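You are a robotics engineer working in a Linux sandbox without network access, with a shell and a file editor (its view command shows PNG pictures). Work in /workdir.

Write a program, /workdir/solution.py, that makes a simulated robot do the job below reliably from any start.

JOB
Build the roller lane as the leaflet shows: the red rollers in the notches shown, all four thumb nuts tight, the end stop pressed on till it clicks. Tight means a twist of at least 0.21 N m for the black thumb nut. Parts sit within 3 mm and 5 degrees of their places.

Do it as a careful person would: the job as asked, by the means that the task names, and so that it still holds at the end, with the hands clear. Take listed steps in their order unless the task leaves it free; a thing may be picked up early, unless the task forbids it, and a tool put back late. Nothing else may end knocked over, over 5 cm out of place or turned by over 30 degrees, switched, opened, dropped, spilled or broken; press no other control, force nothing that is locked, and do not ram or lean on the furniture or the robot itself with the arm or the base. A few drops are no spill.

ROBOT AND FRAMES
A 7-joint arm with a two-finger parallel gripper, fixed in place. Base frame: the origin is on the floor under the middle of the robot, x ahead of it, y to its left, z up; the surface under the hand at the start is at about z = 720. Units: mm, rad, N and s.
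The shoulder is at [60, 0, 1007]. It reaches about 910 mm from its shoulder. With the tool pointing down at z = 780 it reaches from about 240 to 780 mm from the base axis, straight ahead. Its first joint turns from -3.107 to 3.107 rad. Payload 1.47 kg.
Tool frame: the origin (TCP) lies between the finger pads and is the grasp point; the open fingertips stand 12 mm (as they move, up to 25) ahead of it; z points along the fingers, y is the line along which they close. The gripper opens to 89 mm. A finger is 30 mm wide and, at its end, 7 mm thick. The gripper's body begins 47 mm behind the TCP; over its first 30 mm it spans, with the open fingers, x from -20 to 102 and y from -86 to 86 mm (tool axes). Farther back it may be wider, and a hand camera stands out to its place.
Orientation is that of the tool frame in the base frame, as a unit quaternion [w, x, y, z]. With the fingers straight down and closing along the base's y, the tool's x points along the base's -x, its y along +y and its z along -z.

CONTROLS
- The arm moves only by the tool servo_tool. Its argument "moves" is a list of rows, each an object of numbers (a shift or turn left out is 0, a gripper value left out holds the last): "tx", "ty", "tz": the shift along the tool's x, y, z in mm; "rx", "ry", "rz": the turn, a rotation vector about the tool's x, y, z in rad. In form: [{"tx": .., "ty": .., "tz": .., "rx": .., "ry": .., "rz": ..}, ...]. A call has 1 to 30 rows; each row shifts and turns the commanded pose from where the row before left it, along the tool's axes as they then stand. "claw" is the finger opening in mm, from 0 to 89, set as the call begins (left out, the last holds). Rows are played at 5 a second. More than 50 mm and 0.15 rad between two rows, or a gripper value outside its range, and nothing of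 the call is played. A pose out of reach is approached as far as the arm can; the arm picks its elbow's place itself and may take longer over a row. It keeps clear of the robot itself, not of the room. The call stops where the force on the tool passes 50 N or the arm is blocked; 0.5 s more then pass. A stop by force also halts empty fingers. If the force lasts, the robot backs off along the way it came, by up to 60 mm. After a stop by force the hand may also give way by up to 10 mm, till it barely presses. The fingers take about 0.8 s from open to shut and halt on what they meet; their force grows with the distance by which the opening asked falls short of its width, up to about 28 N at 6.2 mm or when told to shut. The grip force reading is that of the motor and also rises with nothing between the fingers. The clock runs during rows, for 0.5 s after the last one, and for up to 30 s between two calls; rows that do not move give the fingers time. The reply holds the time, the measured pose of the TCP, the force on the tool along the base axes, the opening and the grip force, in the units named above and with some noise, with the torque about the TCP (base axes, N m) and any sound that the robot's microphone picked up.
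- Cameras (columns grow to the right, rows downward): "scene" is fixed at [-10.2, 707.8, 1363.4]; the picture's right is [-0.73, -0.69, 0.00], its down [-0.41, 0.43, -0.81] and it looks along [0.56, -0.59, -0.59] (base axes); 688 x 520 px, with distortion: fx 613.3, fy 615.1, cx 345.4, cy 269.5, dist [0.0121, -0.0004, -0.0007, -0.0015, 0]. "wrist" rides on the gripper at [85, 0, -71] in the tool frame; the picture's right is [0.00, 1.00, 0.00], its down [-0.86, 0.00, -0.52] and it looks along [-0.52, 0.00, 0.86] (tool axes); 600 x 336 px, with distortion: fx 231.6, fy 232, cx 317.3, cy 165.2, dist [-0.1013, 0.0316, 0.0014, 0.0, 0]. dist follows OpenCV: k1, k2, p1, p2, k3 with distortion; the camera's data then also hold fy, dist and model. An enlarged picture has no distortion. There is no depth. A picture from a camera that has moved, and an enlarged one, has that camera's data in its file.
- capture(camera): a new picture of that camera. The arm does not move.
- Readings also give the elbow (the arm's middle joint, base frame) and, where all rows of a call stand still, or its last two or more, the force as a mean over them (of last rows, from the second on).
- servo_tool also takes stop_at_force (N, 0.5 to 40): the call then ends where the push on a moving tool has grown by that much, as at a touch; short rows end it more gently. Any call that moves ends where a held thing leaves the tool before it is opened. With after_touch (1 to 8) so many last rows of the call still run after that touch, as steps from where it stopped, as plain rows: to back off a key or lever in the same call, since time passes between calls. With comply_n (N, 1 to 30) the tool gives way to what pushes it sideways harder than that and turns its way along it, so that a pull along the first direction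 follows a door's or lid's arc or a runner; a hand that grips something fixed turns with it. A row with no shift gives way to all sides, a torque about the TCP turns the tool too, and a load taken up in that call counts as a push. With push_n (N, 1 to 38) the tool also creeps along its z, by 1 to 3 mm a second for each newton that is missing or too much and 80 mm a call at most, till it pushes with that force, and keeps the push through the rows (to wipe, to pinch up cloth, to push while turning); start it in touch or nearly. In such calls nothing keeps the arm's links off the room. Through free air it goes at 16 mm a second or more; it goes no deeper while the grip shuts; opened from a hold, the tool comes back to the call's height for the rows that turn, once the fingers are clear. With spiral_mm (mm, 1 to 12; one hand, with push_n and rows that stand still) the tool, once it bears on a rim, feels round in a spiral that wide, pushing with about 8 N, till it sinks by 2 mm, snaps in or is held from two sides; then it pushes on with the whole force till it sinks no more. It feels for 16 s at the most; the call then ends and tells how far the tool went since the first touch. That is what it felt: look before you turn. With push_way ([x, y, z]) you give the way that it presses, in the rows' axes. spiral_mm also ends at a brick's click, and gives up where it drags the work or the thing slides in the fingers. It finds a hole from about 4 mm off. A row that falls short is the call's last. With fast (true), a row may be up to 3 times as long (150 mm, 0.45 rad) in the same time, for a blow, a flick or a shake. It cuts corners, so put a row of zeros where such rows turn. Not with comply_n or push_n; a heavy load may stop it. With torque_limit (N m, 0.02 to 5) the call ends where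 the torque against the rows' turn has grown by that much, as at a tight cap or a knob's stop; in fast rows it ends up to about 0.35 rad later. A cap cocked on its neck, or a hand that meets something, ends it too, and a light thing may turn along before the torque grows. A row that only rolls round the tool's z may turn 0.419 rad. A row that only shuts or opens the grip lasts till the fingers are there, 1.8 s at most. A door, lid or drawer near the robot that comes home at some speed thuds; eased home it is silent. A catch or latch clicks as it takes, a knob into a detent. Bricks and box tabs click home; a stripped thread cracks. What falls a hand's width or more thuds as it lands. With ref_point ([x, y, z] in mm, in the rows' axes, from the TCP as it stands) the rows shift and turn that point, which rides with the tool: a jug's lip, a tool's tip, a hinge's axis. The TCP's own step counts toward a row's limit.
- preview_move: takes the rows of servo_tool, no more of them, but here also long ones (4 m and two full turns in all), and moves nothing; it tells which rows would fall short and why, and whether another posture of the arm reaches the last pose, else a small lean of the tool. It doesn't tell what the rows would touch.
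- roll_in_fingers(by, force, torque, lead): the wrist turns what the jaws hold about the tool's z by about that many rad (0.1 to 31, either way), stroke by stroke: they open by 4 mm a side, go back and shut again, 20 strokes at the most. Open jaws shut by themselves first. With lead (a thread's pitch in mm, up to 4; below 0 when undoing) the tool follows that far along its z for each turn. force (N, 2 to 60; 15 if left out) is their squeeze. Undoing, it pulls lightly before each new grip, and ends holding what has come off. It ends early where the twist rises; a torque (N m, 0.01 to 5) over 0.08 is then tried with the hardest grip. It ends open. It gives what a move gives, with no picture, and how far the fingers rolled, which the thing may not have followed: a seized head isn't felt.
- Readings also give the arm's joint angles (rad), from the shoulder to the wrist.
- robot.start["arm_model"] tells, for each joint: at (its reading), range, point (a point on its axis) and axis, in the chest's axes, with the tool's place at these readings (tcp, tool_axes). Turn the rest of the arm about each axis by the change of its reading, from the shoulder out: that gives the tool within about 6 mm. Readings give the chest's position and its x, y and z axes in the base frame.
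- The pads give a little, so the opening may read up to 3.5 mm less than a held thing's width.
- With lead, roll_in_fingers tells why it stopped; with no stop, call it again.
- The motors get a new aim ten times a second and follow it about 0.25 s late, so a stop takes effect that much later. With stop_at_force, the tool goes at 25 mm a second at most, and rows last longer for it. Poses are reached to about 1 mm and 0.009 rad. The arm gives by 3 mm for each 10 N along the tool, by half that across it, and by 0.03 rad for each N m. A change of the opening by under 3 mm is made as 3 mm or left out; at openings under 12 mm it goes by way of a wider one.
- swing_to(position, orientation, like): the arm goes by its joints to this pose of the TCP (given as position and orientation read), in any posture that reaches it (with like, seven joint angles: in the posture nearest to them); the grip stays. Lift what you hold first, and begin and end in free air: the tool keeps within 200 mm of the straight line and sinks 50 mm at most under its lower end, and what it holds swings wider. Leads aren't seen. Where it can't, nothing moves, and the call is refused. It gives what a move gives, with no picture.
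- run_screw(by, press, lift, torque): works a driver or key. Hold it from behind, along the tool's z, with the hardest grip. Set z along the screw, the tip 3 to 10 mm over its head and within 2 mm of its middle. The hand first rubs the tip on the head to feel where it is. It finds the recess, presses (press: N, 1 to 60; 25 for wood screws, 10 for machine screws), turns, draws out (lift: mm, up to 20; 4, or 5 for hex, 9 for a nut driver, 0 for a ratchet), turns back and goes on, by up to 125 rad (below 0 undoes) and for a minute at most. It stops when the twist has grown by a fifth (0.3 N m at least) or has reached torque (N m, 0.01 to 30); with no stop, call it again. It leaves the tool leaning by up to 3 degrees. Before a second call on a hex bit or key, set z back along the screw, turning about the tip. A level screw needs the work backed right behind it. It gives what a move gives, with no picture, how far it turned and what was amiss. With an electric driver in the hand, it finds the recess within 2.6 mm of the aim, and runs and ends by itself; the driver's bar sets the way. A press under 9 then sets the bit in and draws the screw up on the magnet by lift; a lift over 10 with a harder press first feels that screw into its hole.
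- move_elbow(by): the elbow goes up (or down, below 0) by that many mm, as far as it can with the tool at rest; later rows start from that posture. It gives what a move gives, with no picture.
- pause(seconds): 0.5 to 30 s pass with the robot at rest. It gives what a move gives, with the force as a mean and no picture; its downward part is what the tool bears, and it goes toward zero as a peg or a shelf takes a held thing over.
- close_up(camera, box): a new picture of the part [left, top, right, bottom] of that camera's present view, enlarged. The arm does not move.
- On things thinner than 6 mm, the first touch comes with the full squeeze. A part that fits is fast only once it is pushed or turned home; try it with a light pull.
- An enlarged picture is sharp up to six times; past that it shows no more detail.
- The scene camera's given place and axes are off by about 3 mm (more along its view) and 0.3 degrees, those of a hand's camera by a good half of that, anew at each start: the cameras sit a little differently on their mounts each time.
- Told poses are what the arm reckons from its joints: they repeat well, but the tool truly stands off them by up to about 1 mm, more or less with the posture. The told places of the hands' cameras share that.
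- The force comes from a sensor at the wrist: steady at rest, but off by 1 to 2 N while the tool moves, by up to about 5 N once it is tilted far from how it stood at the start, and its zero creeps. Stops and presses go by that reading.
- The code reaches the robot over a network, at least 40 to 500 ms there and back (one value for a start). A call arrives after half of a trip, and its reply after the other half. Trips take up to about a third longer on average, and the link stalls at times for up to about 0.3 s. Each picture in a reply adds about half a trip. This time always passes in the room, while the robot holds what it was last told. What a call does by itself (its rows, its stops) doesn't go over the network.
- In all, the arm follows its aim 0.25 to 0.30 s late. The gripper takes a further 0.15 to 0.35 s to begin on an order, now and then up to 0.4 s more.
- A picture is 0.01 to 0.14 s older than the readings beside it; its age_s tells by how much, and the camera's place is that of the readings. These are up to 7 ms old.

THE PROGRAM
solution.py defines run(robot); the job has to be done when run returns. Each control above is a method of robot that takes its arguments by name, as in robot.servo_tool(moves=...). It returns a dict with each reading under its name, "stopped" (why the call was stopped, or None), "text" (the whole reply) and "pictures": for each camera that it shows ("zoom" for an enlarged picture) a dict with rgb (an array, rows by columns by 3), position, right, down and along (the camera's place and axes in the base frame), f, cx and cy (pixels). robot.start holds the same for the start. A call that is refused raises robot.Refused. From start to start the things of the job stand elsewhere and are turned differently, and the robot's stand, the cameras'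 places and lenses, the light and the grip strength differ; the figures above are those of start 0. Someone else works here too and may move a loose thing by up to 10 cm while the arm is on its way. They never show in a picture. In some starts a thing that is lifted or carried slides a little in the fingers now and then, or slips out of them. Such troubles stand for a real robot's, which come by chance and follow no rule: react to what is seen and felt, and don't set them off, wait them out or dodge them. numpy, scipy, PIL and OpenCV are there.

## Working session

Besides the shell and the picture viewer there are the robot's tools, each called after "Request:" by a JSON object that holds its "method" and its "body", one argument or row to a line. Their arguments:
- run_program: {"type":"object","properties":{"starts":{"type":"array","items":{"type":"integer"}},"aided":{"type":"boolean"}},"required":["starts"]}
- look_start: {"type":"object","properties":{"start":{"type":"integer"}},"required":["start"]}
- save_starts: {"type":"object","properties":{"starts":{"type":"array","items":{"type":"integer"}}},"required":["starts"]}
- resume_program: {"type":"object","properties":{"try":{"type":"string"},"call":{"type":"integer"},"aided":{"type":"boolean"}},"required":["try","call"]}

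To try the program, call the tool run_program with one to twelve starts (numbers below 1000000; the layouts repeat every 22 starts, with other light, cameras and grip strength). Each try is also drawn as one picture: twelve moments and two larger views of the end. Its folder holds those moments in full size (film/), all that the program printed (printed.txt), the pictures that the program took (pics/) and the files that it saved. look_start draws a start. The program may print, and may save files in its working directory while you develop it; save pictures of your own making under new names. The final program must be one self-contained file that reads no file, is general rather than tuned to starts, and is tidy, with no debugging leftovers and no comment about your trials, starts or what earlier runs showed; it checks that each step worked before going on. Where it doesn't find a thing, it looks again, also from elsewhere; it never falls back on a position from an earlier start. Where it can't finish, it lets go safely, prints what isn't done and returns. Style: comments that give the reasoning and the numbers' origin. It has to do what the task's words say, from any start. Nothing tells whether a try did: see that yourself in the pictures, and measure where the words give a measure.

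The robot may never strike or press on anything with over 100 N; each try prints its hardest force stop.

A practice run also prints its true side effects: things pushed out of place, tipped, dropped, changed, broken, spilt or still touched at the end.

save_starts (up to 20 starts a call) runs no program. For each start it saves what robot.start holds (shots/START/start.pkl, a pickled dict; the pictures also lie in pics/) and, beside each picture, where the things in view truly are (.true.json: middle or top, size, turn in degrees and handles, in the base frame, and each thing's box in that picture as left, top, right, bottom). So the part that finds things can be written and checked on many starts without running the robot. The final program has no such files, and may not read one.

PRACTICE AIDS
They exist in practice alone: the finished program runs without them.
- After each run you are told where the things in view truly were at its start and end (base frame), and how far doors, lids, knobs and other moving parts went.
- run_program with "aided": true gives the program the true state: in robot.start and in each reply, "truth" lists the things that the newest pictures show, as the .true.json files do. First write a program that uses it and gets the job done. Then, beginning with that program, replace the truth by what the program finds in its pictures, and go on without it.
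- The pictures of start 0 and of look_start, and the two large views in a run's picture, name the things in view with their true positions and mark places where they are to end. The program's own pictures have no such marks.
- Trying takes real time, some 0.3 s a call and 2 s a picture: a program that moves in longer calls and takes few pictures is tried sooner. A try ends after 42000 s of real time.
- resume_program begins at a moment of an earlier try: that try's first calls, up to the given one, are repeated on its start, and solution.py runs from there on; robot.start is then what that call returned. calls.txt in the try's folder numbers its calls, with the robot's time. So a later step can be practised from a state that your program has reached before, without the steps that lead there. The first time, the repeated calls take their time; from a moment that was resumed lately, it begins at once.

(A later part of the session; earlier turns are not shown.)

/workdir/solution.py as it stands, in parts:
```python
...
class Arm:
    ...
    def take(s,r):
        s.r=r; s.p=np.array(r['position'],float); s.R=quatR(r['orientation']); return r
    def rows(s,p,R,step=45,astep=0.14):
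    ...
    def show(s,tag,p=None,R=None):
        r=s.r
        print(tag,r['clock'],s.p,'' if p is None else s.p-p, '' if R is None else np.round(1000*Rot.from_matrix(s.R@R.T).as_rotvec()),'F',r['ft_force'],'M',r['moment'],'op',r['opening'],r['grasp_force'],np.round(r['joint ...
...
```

```bash
mkdir -p /workdir/src && cd /workdir && cat > src/10_head.py <<'EOF'
"""Builds the roller lane as its leaflet shows.

Every part is found in the wrist camera's pictures by fitting its outline, picked up, measured
again in the fingers and set into the lane under a force guard. The base plate lies loose, so
it is measured anew as the work goes on. Units: mm, rad, N. Poses are 4 x 4 matrices.
"""
import itertools

import cv2
import numpy as np
from scipy import ndimage
from scipy.spatial.transform import Rotation

# ---------------------------------------------------------------------------------------------
# The kit. Sizes are triangulated from close-ups. The lane's frame has its origin in the middle
# of the plate's top, x along the arrow and z up; a part's frame is in the middle of its box.
# ---------------------------------------------------------------------------------------------
TABLE = 720.0                       # from the task; refined when the plate is measured
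MAT, PLATE = 6.0, 6.0               # thickness of the mat, and of the plate that lies on it
PLATE_HALF = (225.0, 81.5)
ARROW = [(100, 0), (60, 25), (60, 8.75), (-100, 8.75), (-100, -8.75), (60, -8.75), (60, -25)]
STUD_X, STUD_Y, STUD_TOP = 205.0, 71.0, 58.0
TAB_X, TAB_HALF, TAB_SHOULDER, TAB_TOP = 205.0, (5.8, 11.7), 16.4, 18.4
NOTCHES = 171.0 - 38.0 * np.arange(10)      # counted from the end stop
NOTCH_MOUTH = 5.3                   # half the width of a notch at its chamfered top
AXLE_Z = 23.0                       # a seated roller's axis over the plate
HOLE = 4.0                          # radius of the bars' holes; a stud's is 3
SLEEVE, CAP, PIN = 59.5, 9.7, 3.0   # a roller's half length without pins; cap and pin radius
HALF = {'rail': (220.0, 8.0, 14.0), 'guide': (220.0, 8.0, 8.0), 'white': (77.0, 12.0, 12.0),
        'red': (77.0, 12.0, 12.0), 'nut': (14.0, 14.0, 8.0), 'stop': (12.0, 28.0, 32.0)}
NUT_HEAD = (-3.0, 8.0)              # the knurled head's extent along the nut's axis
BARS, ROLLERS = ('rail', 'guide'), ('white', 'red')
NAMES = {'rail': 'notched rail', 'guide': 'yellow guide', 'white': 'white roller',
         'red': 'red roller', 'nut': 'thumb nut', 'stop': 'end stop'}

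UP = np.array([0.0, 0.0, 1.0])


class Setback(Exception):
    """A step did not work, but may be tried again."""


class Dropped(Setback):
    """The held part has left the fingers."""


class Part:
    """A loose part: its kind, its pose, and the share of its outline that was seen there."""

    def __init__(self, kind, where, quality=0.0):
        self.kind, self.pose, self.quality = kind, where, quality

    @property
    def middle(self):
        return self.pose[:3, 3]


# ---------------------------------------------------------------------------------------------
# Geometry
# ---------------------------------------------------------------------------------------------
def turn(*vector):
    """The rotation matrix of a rotation vector."""
    return Rotation.from_rotvec(np.ravel(vector)).as_matrix()


def turn_vector(rotation):
    return Rotation.from_matrix(rotation).as_rotvec()


def turn_onto(a, b):
    """The smallest rotation that takes the unit vector a to b."""
    axis = np.cross(a, b)
    return turn(unit(axis) * np.arctan2(np.linalg.norm(axis), a @ b))


def unit(vector):
    return vector / (np.linalg.norm(vector, axis=-1, keepdims=True) + 1e-12)


def wrap(angle):
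    return (angle + np.pi) % (2 * np.pi) - np.pi


def heading(vector):
    return np.arctan2(vector[1], vector[0])


def pose(position=(0, 0, 0), rotation=np.eye(3)):
    result = np.eye(4)
    result[:3, :3], result[:3, 3] = rotation, position
    return result


def inverse(where):
    return pose(-where[:3, :3].T @ where[:3, 3], where[:3, :3].T)


def carry(where, points):
    """Points given in the frame `where`, in its parent frame."""
    return np.asarray(points, float) @ where[:3, :3].T + where[:3, 3]


def shifted(where, shift):
    return pose(where[:3, 3] + shift, where[:3, :3])


def raised(where, height):
    return shifted(where, UP * height)


def box_points(low, high, spacing):
    """A grid of points on the faces of a box."""
    axes = [np.linspace(a, b, int(np.ceil(abs(b - a) / spacing)) + 1) for a, b in zip(low, high)]
    grid = np.array(list(itertools.product(*axes)))
    return grid[((grid == low) | (grid == high)).any(axis=1)]


# ---------------------------------------------------------------------------------------------
# The hand's shape in the tool frame, measured in the scene camera's pictures
# ---------------------------------------------------------------------------------------------
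def tip_reach(opening):
    """How far the fingertips stand ahead of the TCP (found by touching a flat top)."""
    return float(np.interp(opening, (0, 16, 28, 35, 50, 70, 89),
                           (24.6, 25.2, 25.0, 24.6, 22.8, 18.8, 12.3)))


def hand_pieces(opening):
    """The hand as convex pieces, each a set of points; the fingers' pieces come first."""
    tip, pad = tip_reach(opening), opening / 2
    link = np.linspace((0, pad + 10, tip - 42), (0, pad + 42, tip - 66), 7)
    finger = [box_points((-15, pad, tip - 40), (15, pad + 7, tip), 5),
              box_points((-9, pad + 7, tip - 40), (9, pad + 12.5, tip - 9), 6),
              box_points((-14, pad - 2, tip - 66), (14, pad + 14, tip - 42), 14),
              (link[:, None] + box_points((-11, -6, -6), (11, 6, 6), 22)).reshape(-1, 3)]
    return finger + [piece * (1, -1, 1) for piece in finger] + [
        box_points((-25, -50, -100), (25, 50, -47), 17),        # body
        box_points((-42, -52, -230), (42, 52, -100), 28),       # upper body and wrist
        box_points((64, -13, -98), (100, 13, -62), 12),         # camera
        box_points((-62, -17, -112), (-36, 17, -72), 14)]       # box on the hand's back
EOF
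cat > src/20_view.py <<'EOF'


# ---------------------------------------------------------------------------------------------
# Pictures
# ---------------------------------------------------------------------------------------------
def told_pose(picture):
    """A picture's camera as told: x to the right, y down, z along the view."""
    axes = np.array([picture['right'], picture['down'], picture['along']], float).T
    return pose(picture['position'], Rotation.from_matrix(axes).as_matrix())


class Camera:
    """What stays the same in all pictures of one camera: its mounting error and colour cast."""

    def __init__(self, picture):
        self.lens = picture
        self.error = np.eye(4)
        # The brightest greyish pixels are the white table; they give the white balance.
        pixels = cv2.blur(picture['rgb'].astype(np.float32), (5, 5)).reshape(-1, 3)
        low, high = pixels.min(axis=1), pixels.max(axis=1)
        grey = pixels[(low > 0.75 * high) & (high < 250)]
        white = np.median(grey[grey.sum(axis=1) >= np.percentile(grey.sum(axis=1), 70)], axis=0)
        self.gains = (200.0 / white).astype(np.float32)


class View:
    """One picture, with the means to go between its pixels and the base frame."""

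    def __init__(self, picture, camera, tool=None, opening=None):
        self.camera, self.tool = camera, tool
        self.told = told_pose(picture)
        self.image = picture['rgb'].astype(np.float32) * camera.gains
        self.size = np.array(self.image.shape[1::-1])
        self.focal = np.array([picture['f'], picture.get('fy', picture['f'])])
        self.centre = np.array([picture['cx'], picture['cy']])
        self.distortion = np.array(picture.get('dist', np.zeros(5)), float)
        self.smoothed = {}
        self.free = np.ones(self.image.shape[:2], np.uint8)     # 0 where the fingers are
        for piece in hand_pieces(opening)[:9] if tool is not None else ():
            pixels, depth = self.project(carry(tool, piece))
            hull = cv2.convexHull(np.clip(pixels[depth > 10], -9999, 9999).astype(np.int32))
            cv2.fillConvexPoly(self.free, hull, 0)

    @property
    def pose(self):
        return self.told @ self.camera.error

    @property
    def eye(self):
        return self.pose[:3, 3]

    def project(self, points):
        """The pixels and depths of points, by OpenCV's lens model."""
        local = carry(inverse(self.pose), points)
        depth = local[..., 2]
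        x, y = np.moveaxis(np.clip(local[..., :2] / np.maximum(depth, 1)[..., None], -9, 9), -1, 0)
        k1, k2, p1, p2, k3 = self.distortion
        square = np.minimum(x * x + y * y, 4.0)     # the model holds only within the picture
        gain = 1 + square * (k1 + square * (k2 + square * k3))
        bent = np.stack([x * gain + 2 * p1 * x * y + p2 * (square + 2 * x * x),
                         y * gain + 2 * p2 * x * y + p1 * (square + 2 * y * y)], axis=-1)
        return bent * self.focal + self.centre, depth

    def rays(self, pixels):
        plain = ((np.asarray(pixels, float) - self.centre) / self.focal).reshape(-1, 1, 2)
        plain = cv2.undistortPoints(plain, np.eye(3), self.distortion)[:, 0]
        return unit(np.c_[plain, np.ones(len(plain))] @ self.pose[:3, :3].T)

    def at_height(self, point, height):
        """Where the line of sight through a point reaches another height."""
        sight = point - self.eye
        return self.eye + sight * (height - self.eye[2]) / sight[2]

    def shows(self, points, margin=2):
        pixels, depth = self.project(points)
        inside = ((pixels >= margin) & (pixels <= self.size - 1 - margin)).all(axis=-1)
        u, v = np.moveaxis(np.clip(pixels, 0, self.size - 1).astype(int), -1, 0)
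        return inside & (depth > 10) & (self.free[v, u] > 0)

    def sample(self, pixels, blur=0.7):
        """The colours at pixels, from the picture smoothed by about `blur` pixels."""
        level = max(0, int(round(2 * np.log2(blur / 0.7))))
        if level not in self.smoothed:
            self.smoothed[level] = cv2.GaussianBlur(self.image, (0, 0), 0.7 * 2 ** (level / 2))
        grid = pixels.astype(np.float32).reshape(len(pixels), -1, 2)
        colours = cv2.remap(self.smoothed[level], grid, None, cv2.INTER_LINEAR,
                            borderMode=cv2.BORDER_REPLICATE)
        return colours.reshape(pixels.shape[:-1] + (3,))

    def colours(self, points):
        """The colours at those of the points that show."""
        points = points[self.shows(points)]
        return self.sample(self.project(points)[0]) if len(points) else np.zeros((0, 3))

    def plan(self, height, cell):
        """The picture laid out as a level plan at a height: its points, colours and valid cells.

        Only what is seen within about 55 degrees of straight down counts: beyond, upright
        things are stretched past recognition."""
        drop = self.eye[2] - height
        steps = np.arange(-1.45 * drop, 1.45 * drop, cell)
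        x, y = np.meshgrid(steps, steps)
        points = np.dstack([x + self.eye[0], y + self.eye[1], np.full_like(x, height)])
        valid = self.shows(points) & (np.hypot(x, y) < 1.45 * drop)
        left, top, width, rows = cv2.boundingRect(valid.astype(np.uint8))
        window = np.s_[top:top + max(rows, 1), left:left + max(width, 1)]
        blur = max(0.7, 0.3 * cell * self.focal[0] / drop)
        return points[window], self.sample(self.project(points[window])[0], blur), valid[window]

    def find_edges(self, points, tangents, reach):
        """Looks up to `reach` mm to both sides of outline points for the picture's edge.

        Gives for each point the edge's offset in pixels, its contrast, how the offset changes
        as the point moves (pixels per mm along the base axes), and the reach in pixels."""
        pixels, depth = self.project(points)
        along = unit(self.project(points + 0.2 * tangents)[0] - pixels)
        across = along[:, ::-1] * (1, -1)
        span = max(2.0, reach * self.focal[0] / np.median(depth))
        blur = max(0.7, span / 7)
        step = max(0.5, blur / 2)
        offsets = step * np.arange(-int(span / step) - 3, int(span / step) + 4)
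        grid = (pixels[:, None, None] + offsets[:, None, None] * across[:, None, None]
                + (np.arange(-2, 3) * max(1.0, blur))[:, None] * along[:, None, None])
        profile = self.sample(grid, blur).mean(axis=2)
        slope = np.linalg.norm(profile[:, 4:] - profile[:, :-4], axis=2)
        contrast = slope / (np.linalg.norm(profile, axis=2).mean(axis=1, keepdims=True) + 50)
        before, here, after = contrast[:, :-2], contrast[:, 1:-1], contrast[:, 2:]
        offsets = offsets[3:-3]
        # Of several edges, prefer the near one unless it is much the weaker.
        merit = np.sqrt(here) * ((here >= before) & (here > after)) * np.exp(-(offsets / span) ** 2)
        best = np.arange(len(points)), merit.argmax(axis=1)
        bend = np.minimum(before[best] - 2 * here[best] + after[best], -1e-9)
        offset = offsets[best[1]] + step * np.clip((before[best] - after[best]) / (2 * bend), -1, 1)
        change = np.stack([((self.project(points + 0.1 * axis)[0] - pixels) * across).sum(axis=1)
                           for axis in np.eye(3)], axis=1) / 0.1
        return offset, here[best] * (merit[best] > 0), change, span


# ---------------------------------------------------------------------------------------------
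# Outlines: the edges of a thing that show from an eye point, in the thing's own frame.
# A stroke is an array of rows (point, tangent).
# ---------------------------------------------------------------------------------------------
def line(a, b, spacing=4.0):
    a, b = np.array(a, float), np.array(b, float)
    count = max(2, int(np.linalg.norm(b - a) / spacing))
    points = a + np.outer((np.arange(count) + 1) / (count + 1), b - a)
    return np.c_[points, np.tile(unit(b - a), (count, 1))]


def polygon(corners, z, spacing=4.0):
    return [line((*a, z), (*b, z), spacing) for a, b in zip(corners, corners[1:] + corners[:1])]


def rectangle(x, y, half_x, half_y):
    return [(x + i * half_x, y + j * half_y) for i, j in ((1, 1), (-1, 1), (-1, -1), (1, -1))]


def ring(x, y, z, radius, count):
    angles = np.arange(count) * 2 * np.pi / count
    cos, sin, zero = np.cos(angles), np.sin(angles), np.zeros(count)
    return np.c_[x + radius * cos, y + radius * sin, z + zero, -sin, cos, zero]


def cylinder(eye, radius, low, high, count, spacing):
    """The two flanks of a cylinder about z, and what shows of its two rims."""
    aside = np.arccos(min(1.0, radius / max(np.hypot(*eye[:2]), 1e-6)))
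    strokes = [line((radius * np.cos(a), radius * np.sin(a), low),
                    (radius * np.cos(a), radius * np.sin(a), high), spacing)
               for a in (heading(eye) - aside, heading(eye) + aside) if aside > 0]
    for z, faces_eye in ((low, eye[2] < low), (high, eye[2] > high)):
        rim = ring(0, 0, z, radius, count)
        strokes.append(rim[faces_eye | (rim[:, :2] @ eye[:2] > radius ** 2)])
    return strokes


def bar_outline(kind, eye):
    length, width, top = HALF[kind]
    strokes = [ring(x, 0, top, HOLE, 16) for x in (-STUD_X, STUD_X)]
    cuts = [x + side * NOTCH_MOUTH for x in NOTCHES for side in (1, -1)] if kind == 'rail' else []
    ends = [length] + cuts + [-length]
    for a, b in zip(ends[::2], ends[1::2]):
        strokes += polygon(rectangle((a + b) / 2, 0, (a - b) / 2, width), top)
    return np.vstack(strokes)


def roller_outline(kind, eye):
    eye = eye[[1, 2, 0]]            # drawn about z, then turned to lie along x
    length, radius, _ = HALF[kind]
    strokes = cylinder(eye, radius, -SLEEVE, SLEEVE, 28, 4.0)
    for end in (-1, 1):
        pin = np.vstack(cylinder(eye, PIN, *sorted((end * (SLEEVE + 2), end * length)), 8, 3.0))
        if end * eye[2] > SLEEVE:
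            strokes.append(pin)
        else:                       # of the far pin, only what the sleeve does not hide
            share = (end * SLEEVE - pin[:, 2]) / (eye[2] - pin[:, 2])
            passing = pin[:, :2] + share[:, None] * (eye[:2] - pin[:, :2])
            strokes.append(pin[np.linalg.norm(passing, axis=1) > radius + 1])
    return np.vstack(strokes)[:, [2, 0, 1, 5, 3, 4]]


def nut_outline(kind, eye):
    # The knurl's mean radius is 13.8, and it is chamfered by 0.7 at the top.
    strokes = cylinder(eye, 13.8, NUT_HEAD[0], NUT_HEAD[1] - 0.7, 36, 2.5)
    if abs(eye[2]) > 0.3 * np.linalg.norm(eye):
        strokes.append(ring(0, 0, np.sign(eye[2]) * NUT_HEAD[1], 3.3, 14))
    if eye[2] < NUT_HEAD[0]:
        strokes.append(ring(0, 0, -NUT_HEAD[1], 8.0, 14))      # the collar underneath
    return np.vstack(strokes)


def stop_outline(kind, eye):
    half, strokes = np.array(HALF[kind]), []
    for axis, i, j in itertools.product(range(3), (-1, 1), (-1, 1)):
        signs = np.roll((0, i, j), axis)
        if (signs * eye > half).any():      # a face at this edge shows
            reach = np.eye(3)[axis] * half
            strokes.append(line(signs * half - reach, signs * half + reach))
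    return np.vstack(strokes)


def plate_outline(kind, eye):
    """The plate's rim and tab; with the arrow while it is bare, else with the studs' tops."""
    strokes = polygon(rectangle(0, 0, *PLATE_HALF), 0, 2.0)
    strokes += polygon(rectangle(TAB_X, 0, *TAB_HALF), TAB_SHOULDER, 2.0)
    if kind == 'plate':
        return np.vstack(strokes + polygon(ARROW, 0))
    return np.vstack(strokes + [ring(x, y, STUD_TOP, 2.4, 16)
                                for x, y in rectangle(0, 0, STUD_X, STUD_Y)])


OUTLINES = {'rail': bar_outline, 'guide': bar_outline, 'white': roller_outline,
            'red': roller_outline, 'nut': nut_outline, 'stop': stop_outline,
            'plate': plate_outline, 'lane': plate_outline}
FAINT = 0.035       # the least contrast that is an edge; grain stays under about 0.02


def edges_of(view, kind, where, reach):
    """The outline's points that show in a view, and what View.find_edges gives for them."""
    outline = OUTLINES[kind](kind, carry(inverse(where), view.eye))
    points, tangents = carry(where, outline[:, :3]), outline[:, 3:] @ where[:3, :3].T
    shown = view.shows(points, 4)
    if shown.sum() < 6:
        return None
    return (points[shown],) + view.find_edges(points[shown], tangents[shown], reach)


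def support(views, kind, where):
    """The share of an outline that lies on an edge (to 0.7 mm or a pixel), in the worst view."""
    found = filter(None, (edges_of(view, kind, where, 1.5) for view in views))
    return min((np.mean((np.abs(offset) < span / 2) & (contrast > FAINT))
                for _, offset, contrast, _, span in found), default=0.0)


def fit(views, kind, start, slack, reaches=(6, 4, 2, 1, 1), camera=None):
    """Moves an outline from the pose `start` onto the edges in the views.

    `slack` is how far off `start` may be: three shifts and three turns in its own axes. With
    `camera`, that camera's mounting error is estimated along with the pose."""
    where = start.copy()
    mount_slack = (3, 3, 3, 0.006, 0.006, 0.006) if camera else ()     # twice what the task tells
    stiffness = 1 / np.square(np.r_[slack, mount_slack])
    for reach in reaches:
        rows, offsets, weights, spans = [], [], [], []
        for view in views:
            found = edges_of(view, kind, where, reach)
            if found is None:
                continue
            points, offset, contrast, change, span = found
            # How the offsets answer to shifts and turns of the thing and, opposite, of the camera.
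            columns = [sign * part @ frame[:3, :3]
                       for sign, frame in ((1, where), (-1, view.pose))[:2 if camera else 1]
                       for part in (change, np.cross(points - frame[:3, 3], change))]
            rows.append(np.hstack(columns))
            offsets.append(offset)
            # Neighbouring points err alike, so a view counts as 100 of them at the most.
            weights.append(np.clip(contrast / FAINT - 0.7, 0, 2) * min(1, 100 / len(offset)))
            spans.append(np.full(len(offset), span))
        if not rows:
            break
        rows, offsets, weights, spans = map(np.concatenate, (rows, offsets, weights, spans))
        moved = [inverse(start) @ where] + ([camera.error] if camera else [])
        strain = np.concatenate([np.r_[m[:3, 3], turn_vector(m[:3, :3])] for m in moved])
        step = np.zeros(len(stiffness))
        for share in (1.0, 0.5, 0.3, 0.2):          # Cauchy weights that narrow step by step
            scale = np.maximum(0.5, share * spans)
            weight = weights / (1 + ((offsets - rows @ step) / scale) ** 2) / (0.25 * scale ** 2)
            step = np.linalg.solve(rows.T @ (rows * weight[:, None]) + np.diag(stiffness),
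                                   rows.T @ (weight * offsets) - stiffness * strain)
        where = where @ pose(step[:3], turn(step[3:6]))
        if camera:
            camera.error = camera.error @ pose(step[6:9], turn(step[9:]))
    return Part(kind, where, support(views, kind, where))
EOF
cat > src/40_arm.py <<'EOF'


# ---------------------------------------------------------------------------------------------
# The arm
# ---------------------------------------------------------------------------------------------
DOWN = np.diag([-1.0, 1.0, -1.0])       # fingers down, the camera on the robot's side
OPEN = 89.0


def tool_axes(yaw, lean=(0, 0, 0)):
    """The tool pointing down, turned about the vertical and then leant by a rotation vector."""
    return turn(lean) @ turn(0, 0, yaw) @ DOWN


def yaw_and_lean(where):
    lean = turn_onto(-UP, where[:3, 2])
    return heading((lean.T @ where[:3, :3] @ DOWN)[:, 0]), turn_vector(lean)


class Arm:
    """Moves the tool to poses in the base frame, and takes the wrist camera's pictures."""

    def __init__(self, robot):
        self.robot = robot
        start, model = robot.start, robot.start['arm_model']
        self.note(start)
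        chest, points = np.array(start['chest position']), np.array(model['point'])
        tool = pose(chest + model['tcp'],
                    Rotation.from_matrix(np.array(model['tool_axes']).T).as_matrix())
        self.aim = tool                 # the commanded pose, from which rows count
        self.camera = Camera(start['pictures']['wrist'])
        self.mount = inverse(tool) @ told_pose(start['pictures']['wrist'])
        self.shoulder = chest + points[1]
        # The wrist's centre lies behind the TCP and off the tool's axis.
        wrist = carry(inverse(tool), chest + points[5])
        self.wrist_back, self.wrist_aside = -wrist[2], np.hypot(*wrist[:2])
        self.stretch = np.linalg.norm(points[3] - points[1]) + np.linalg.norm(points[5] - points[3])
        self.holding = False

    def note(self, reply):
        w, x, y, z = reply['orientation']
        self.reply = reply
        self.tool = pose(reply['position'], Rotation.from_quat([x, y, z, w]).as_matrix())
        self.opening = reply['opening']
        return reply

    def wrist_of(self, where):
        """From the shoulder to the point on the tool's axis about which the wrist turns."""
        return where[:3, 3] - self.wrist_back * where[:3, 2] - self.shoulder

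    def roll_of(self, where):
        """About what the last joint reads at a pose, with the elbow up."""
        return wrap(heading(self.wrist_of(where)) + np.pi - yaw_and_lean(where)[0])

    def reaches(self, where):
        """Whether a pose is well within the arm's stretch and the last joint's range."""
        wrist = self.wrist_of(where)
        along = wrist @ where[:3, 2]
        aside = np.linalg.norm(wrist - along * where[:3, 2]) - self.wrist_aside
        # The task's inner limit, 240 mm from the base axis, is 180 mm from the shoulder.
        return (np.hypot(along, aside) < self.stretch - 12 and np.hypot(*wrist[:2]) > 200
                and abs(self.roll_of(where)) < 2.75)

    def path(self, start, goal, step=45.0, turning=0.13):
        """Poses on the straight way, turning the way round that keeps the last joint in range."""
        (yaw, lean), (goal_yaw, goal_lean) = yaw_and_lean(start), yaw_and_lean(goal)
        swing = wrap(heading(self.wrist_of(goal)) - heading(self.wrist_of(start)))
        spin = swing + self.roll_of(start) - self.roll_of(goal)
        if abs(wrap(goal_yaw - yaw)) < 0.1 and abs(swing) < 0.1:
            spin = wrap(goal_yaw - yaw)
        shift = goal[:3, 3] - start[:3, 3]
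        count = int(np.ceil(max(1, np.linalg.norm(shift) / step,
                                (abs(spin) + np.linalg.norm(goal_lean - lean)) / turning)))
        return [pose(start[:3, 3] + shift * t, tool_axes(yaw + spin * t, lean + (goal_lean - lean) * t))
                for t in np.arange(1, count + 1) / count]

    def follow(self, poses, rest=2, **options):
        """Plays poses as rows, then `rest` still ones. False if the call was stopped."""
        poses = list(poses) + [poses[-1]] * rest
        while poses:
            batch, poses = [self.aim] + poses[:30], poses[30:]
            steps = [inverse(a) @ b for a, b in zip(batch, batch[1:])]
            rows = [dict(zip(('tx', 'ty', 'tz', 'rx', 'ry', 'rz'),
                             map(float, np.r_[s[:3, 3], turn_vector(s[:3, :3])]))) for s in steps]
            stopped = self.note(self.robot.servo_tool(moves=rows, **options))['stopped']
            self.aim = batch[-1]
            if stopped:
                # The commanded pose stays on the way, as far along as the tool got.
                gaps = [inverse(p) @ self.tool for p in batch]
                nearest = np.argmin([np.linalg.norm(np.r_[g[:3, 3], 200 * turn_vector(g[:3, :3])])
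                                     for g in gaps])
                close = np.linalg.norm(turn_vector(gaps[nearest][:3, :3])) < 0.015
                self.aim = pose(self.tool[:3, 3], (batch[nearest] if close else self.tool)[:3, :3])
            if self.holding and self.opening < 8:       # every part is 16 mm thick or more
                self.holding = False
                raise Dropped('it slipped out of the fingers')
            if stopped:
                return False
        return True

    def move(self, *goals, step=45.0, **options):
        """Goes through free air by straight lines."""
        poses = [self.aim]
        for goal in goals:
            poses += self.path(poses[-1], goal, step)
        arrived = self.follow(poses[1:], **options)
        miss = inverse(self.aim) @ self.tool
        if not arrived or np.linalg.norm(miss[:3, 3]) > 6:
            self.aim = self.tool
            raise Setback('the arm did not get there (%s)' % (self.reply['stopped'] or 'fell short'))
        # Rows count from a commanded pose that is never told, so its estimate drifts. Pull it
        # toward the readings, but gently: they scatter by 0.5 mm and 0.005 rad about it.
        self.aim = self.aim @ pose(0.5 * miss[:3, 3], turn(0.15 * turn_vector(miss[:3, :3])))

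    def feel(self, goal, force, step=2.0, **options):
        """Goes slowly until a touch. Gives the distance that was left."""
        self.follow(self.path(self.aim, goal, step), rest=0, stop_at_force=force, **options)
        return float(np.linalg.norm(goal[:3, 3] - self.tool[:3, 3]))

    def settle(self, goal, within=0.35, yaw_within=0.02):
        """Reaches a pose more closely than one move does.

        The controller ignores errors under about 0.7 mm and 0.005 rad, and what is left stays
        during straight moves. So step off and come back until the rest is small."""
        self.move(goal)
        for attempt in range(14):
            tool = self.view().tool if yaw_within < 0.005 else self.tool
            shift = tool[:2, 3] - goal[:2, 3]
            yaw = turn_vector(tool[:3, :3] @ goal[:3, :3].T)[2]
            lenient = 1 + attempt / 10
            if abs(yaw) > yaw_within * lenient:
                twist = np.sign(yaw) * (0.012 + 0.004 * (attempt % 4))
                self.aim = pose(self.aim[:3, 3], turn(0, 0, 0.25 * yaw) @ self.aim[:3, :3])
                self.move(pose(goal[:3, 3], turn(0, 0, twist) @ goal[:3, :3]), goal)
            elif np.linalg.norm(shift) > within * lenient:
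                self.move(raised(goal, 2.5), goal)
            else:
                return

    def grip(self, opening):
        self.holding = False
        self.follow([self.aim], rest=0, claw=float(opening))
        self.follow([self.aim], rest=0)

    def load(self):
        """The force and the torque on the tool, at rest."""
        reply = self.note(self.robot.pause(seconds=0.5))
        return np.array(reply.get('mean force', reply['ft_force'])), np.array(reply['moment'])

    def swing(self, goal):
        """Goes by the joints into the plain elbow-up posture."""
        x, y, z, w = map(float, Rotation.from_matrix(goal[:3, :3]).as_quat())
        like = [float(heading(self.wrist_of(goal))), 0.0, 0.0, 1.9, 0.0, 1.2, float(self.roll_of(goal))]
        self.note(self.robot.swing_to(position=goal[:3, 3].tolist(), orientation=[w, x, y, z], like=like))
        self.aim = self.tool

    def view(self, points=None):
        """A wrist picture, enlarged so that it just holds the points if any are given."""
        if points is None:
            picture = self.robot.capture(camera='wrist')['pictures']['wrist']
        else:
            whole = View(self.camera.lens, self.camera)
            whole.told = self.tool @ self.mount
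            pixels = np.clip(whole.project(points)[0], 0, whole.size)
            low, high = pixels.min(axis=0), pixels.max(axis=0)
            # The enlargement is sharp up to six times; past 1.3 it gains nothing on the whole.
            size = max(1 / 6, *((high - low) / whole.size)) * whole.size
            if size[0] > whole.size[0] / 1.3:
                return self.view()
            low = np.clip((low + high - size) / 2, 0, whole.size - size)
            box = [float(v) for v in (*low, *(low + size))]
            picture = self.robot.close_up(camera='wrist', box=box)['pictures']['zoom']
        # The camera's axes are told more finely than the tool's quaternion.
        return View(picture, self.camera, told_pose(picture) @ inverse(self.mount), self.opening)
EOF
cat > build.py <<'EOF'
import sys,glob
src=''.join(open(f).read() for f in sorted(glob.glob('src/*.py')))
open('prog.py','w').write(src)
extra=''.join(open(f).read() for f in sys.argv[1:])
open('solution.py','w').write(src+extra)
EOF
cat > dev_log.py <<'EOF'


# ---- development only ----
import pickle, time, traceback
np.set_printoptions(precision=2, suppress=True, linewidth=220)
LOG = []
_vi = View.__init__
def _view_init(self, picture, camera, tool=None, opening=None):
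    _vi(self, picture, camera, tool, opening)
    self.picture, self.opening_, self.index = picture, opening, None
View.__init__ = _view_init
_av = Arm.view
def _arm_view(self, points=None):
    v = _av(self, points)
    if v.index is None:
        import sys
        v.index = len(LOG)
        pic = dict(v.picture); pic['rgb'] = cv2.imencode('.png', pic['rgb'])[1] if not JPG else cv2.imencode('.jpg', pic['rgb'], [cv2.IMWRITE_JPEG_QUALITY, 95, cv2.IMWRITE_JPEG_SAMPLING_FACTOR, cv2.IMWRITE_JPEG_SAMPLING_FACTOR_444])[1]
        f = sys._getframe(1); tags = []
        while f and len(tags) < 3:
            if f.f_code.co_name not in ('view', '_arm_view', '<listcomp>', '<lambda>'): tags.append(f.f_code.co_name)
            f = f.f_back
        LOG.append(dict(pic=pic, tool=v.tool, opening=v.opening_, error=self.camera.error.copy(), gains=self.camera.gains, tag='<'.join(tags), clock=self.reply['clock'], fits=[]))
    return v
JPG = True
Arm.view = _arm_view
def save_log():
    pickle.dump(LOG, open('views.pkl', 'wb'))
EOF
cat > dev_collect.py <<'EOF'
def run(robot):
    try:
        a = Arm(robot); pi = np.pi
        s = robot.start
        rails = [t for t in s['truth'] if t['name'] == 'notched rail']
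        c = np.array(max(rails, key=lambda t: t['centre'][0])['centre']) + [115.4, 0, -8]
        cam = a.mount[:3, 3]
        def look(target, yaw, dist, off, lean=(0, 0, 0), half=None):
            R = tool_axes(yaw, lean); ray = R @ [-np.sin(off), 0, np.cos(off)]
            g = pose(target - dist * ray - R @ cam, R)
            if not a.reaches(g): print('unreachable', target); return
            a.move(g); return a.view(None if half is None else target + box_points(-np.array(half), np.array(half), 999))
        a.swing(pose((480, 0, 1050), tool_axes(pi, (0, -.35, 0)))); a.view()
        for X in (50, -170):
            for Y in (-330, 0, 330)[::1 if X > 0 else -1]:
                look(c + [X, Y, 0], pi, 340, .35, (0, -.35, 0))
        look(c + [150, 170, 30], pi, 260, .3, (0, -.7, 0))
        look(c + [150, 170, 30], pi, 260, .3, (0, -.7, 0), (25, 110, 35))
        for yaw, lean in ((pi / 2, 0), (pi, -.4), (pi, 0), (pi, .3), (1.5 * pi, 0)):
            look(c + [0, 0, 0], yaw, 230, .2, (0, lean, 0), (60, 110, 1) if yaw == pi else (90, 70, 1))
        for X, Y in ((71, 205), (-71, 205), (-71, -205), (71, -205)):
            look(c + [X, Y, 30], pi / 2, 150, .1, half=(30, 25, 30))
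        print(a.reply['joint angles'])
        pickle.dump(s['truth'], open('truth.pkl', 'wb'))
    finally:
        save_log()
EOF
python3 build.py dev_log.py dev_collect.py
```

```text
(no output)
```

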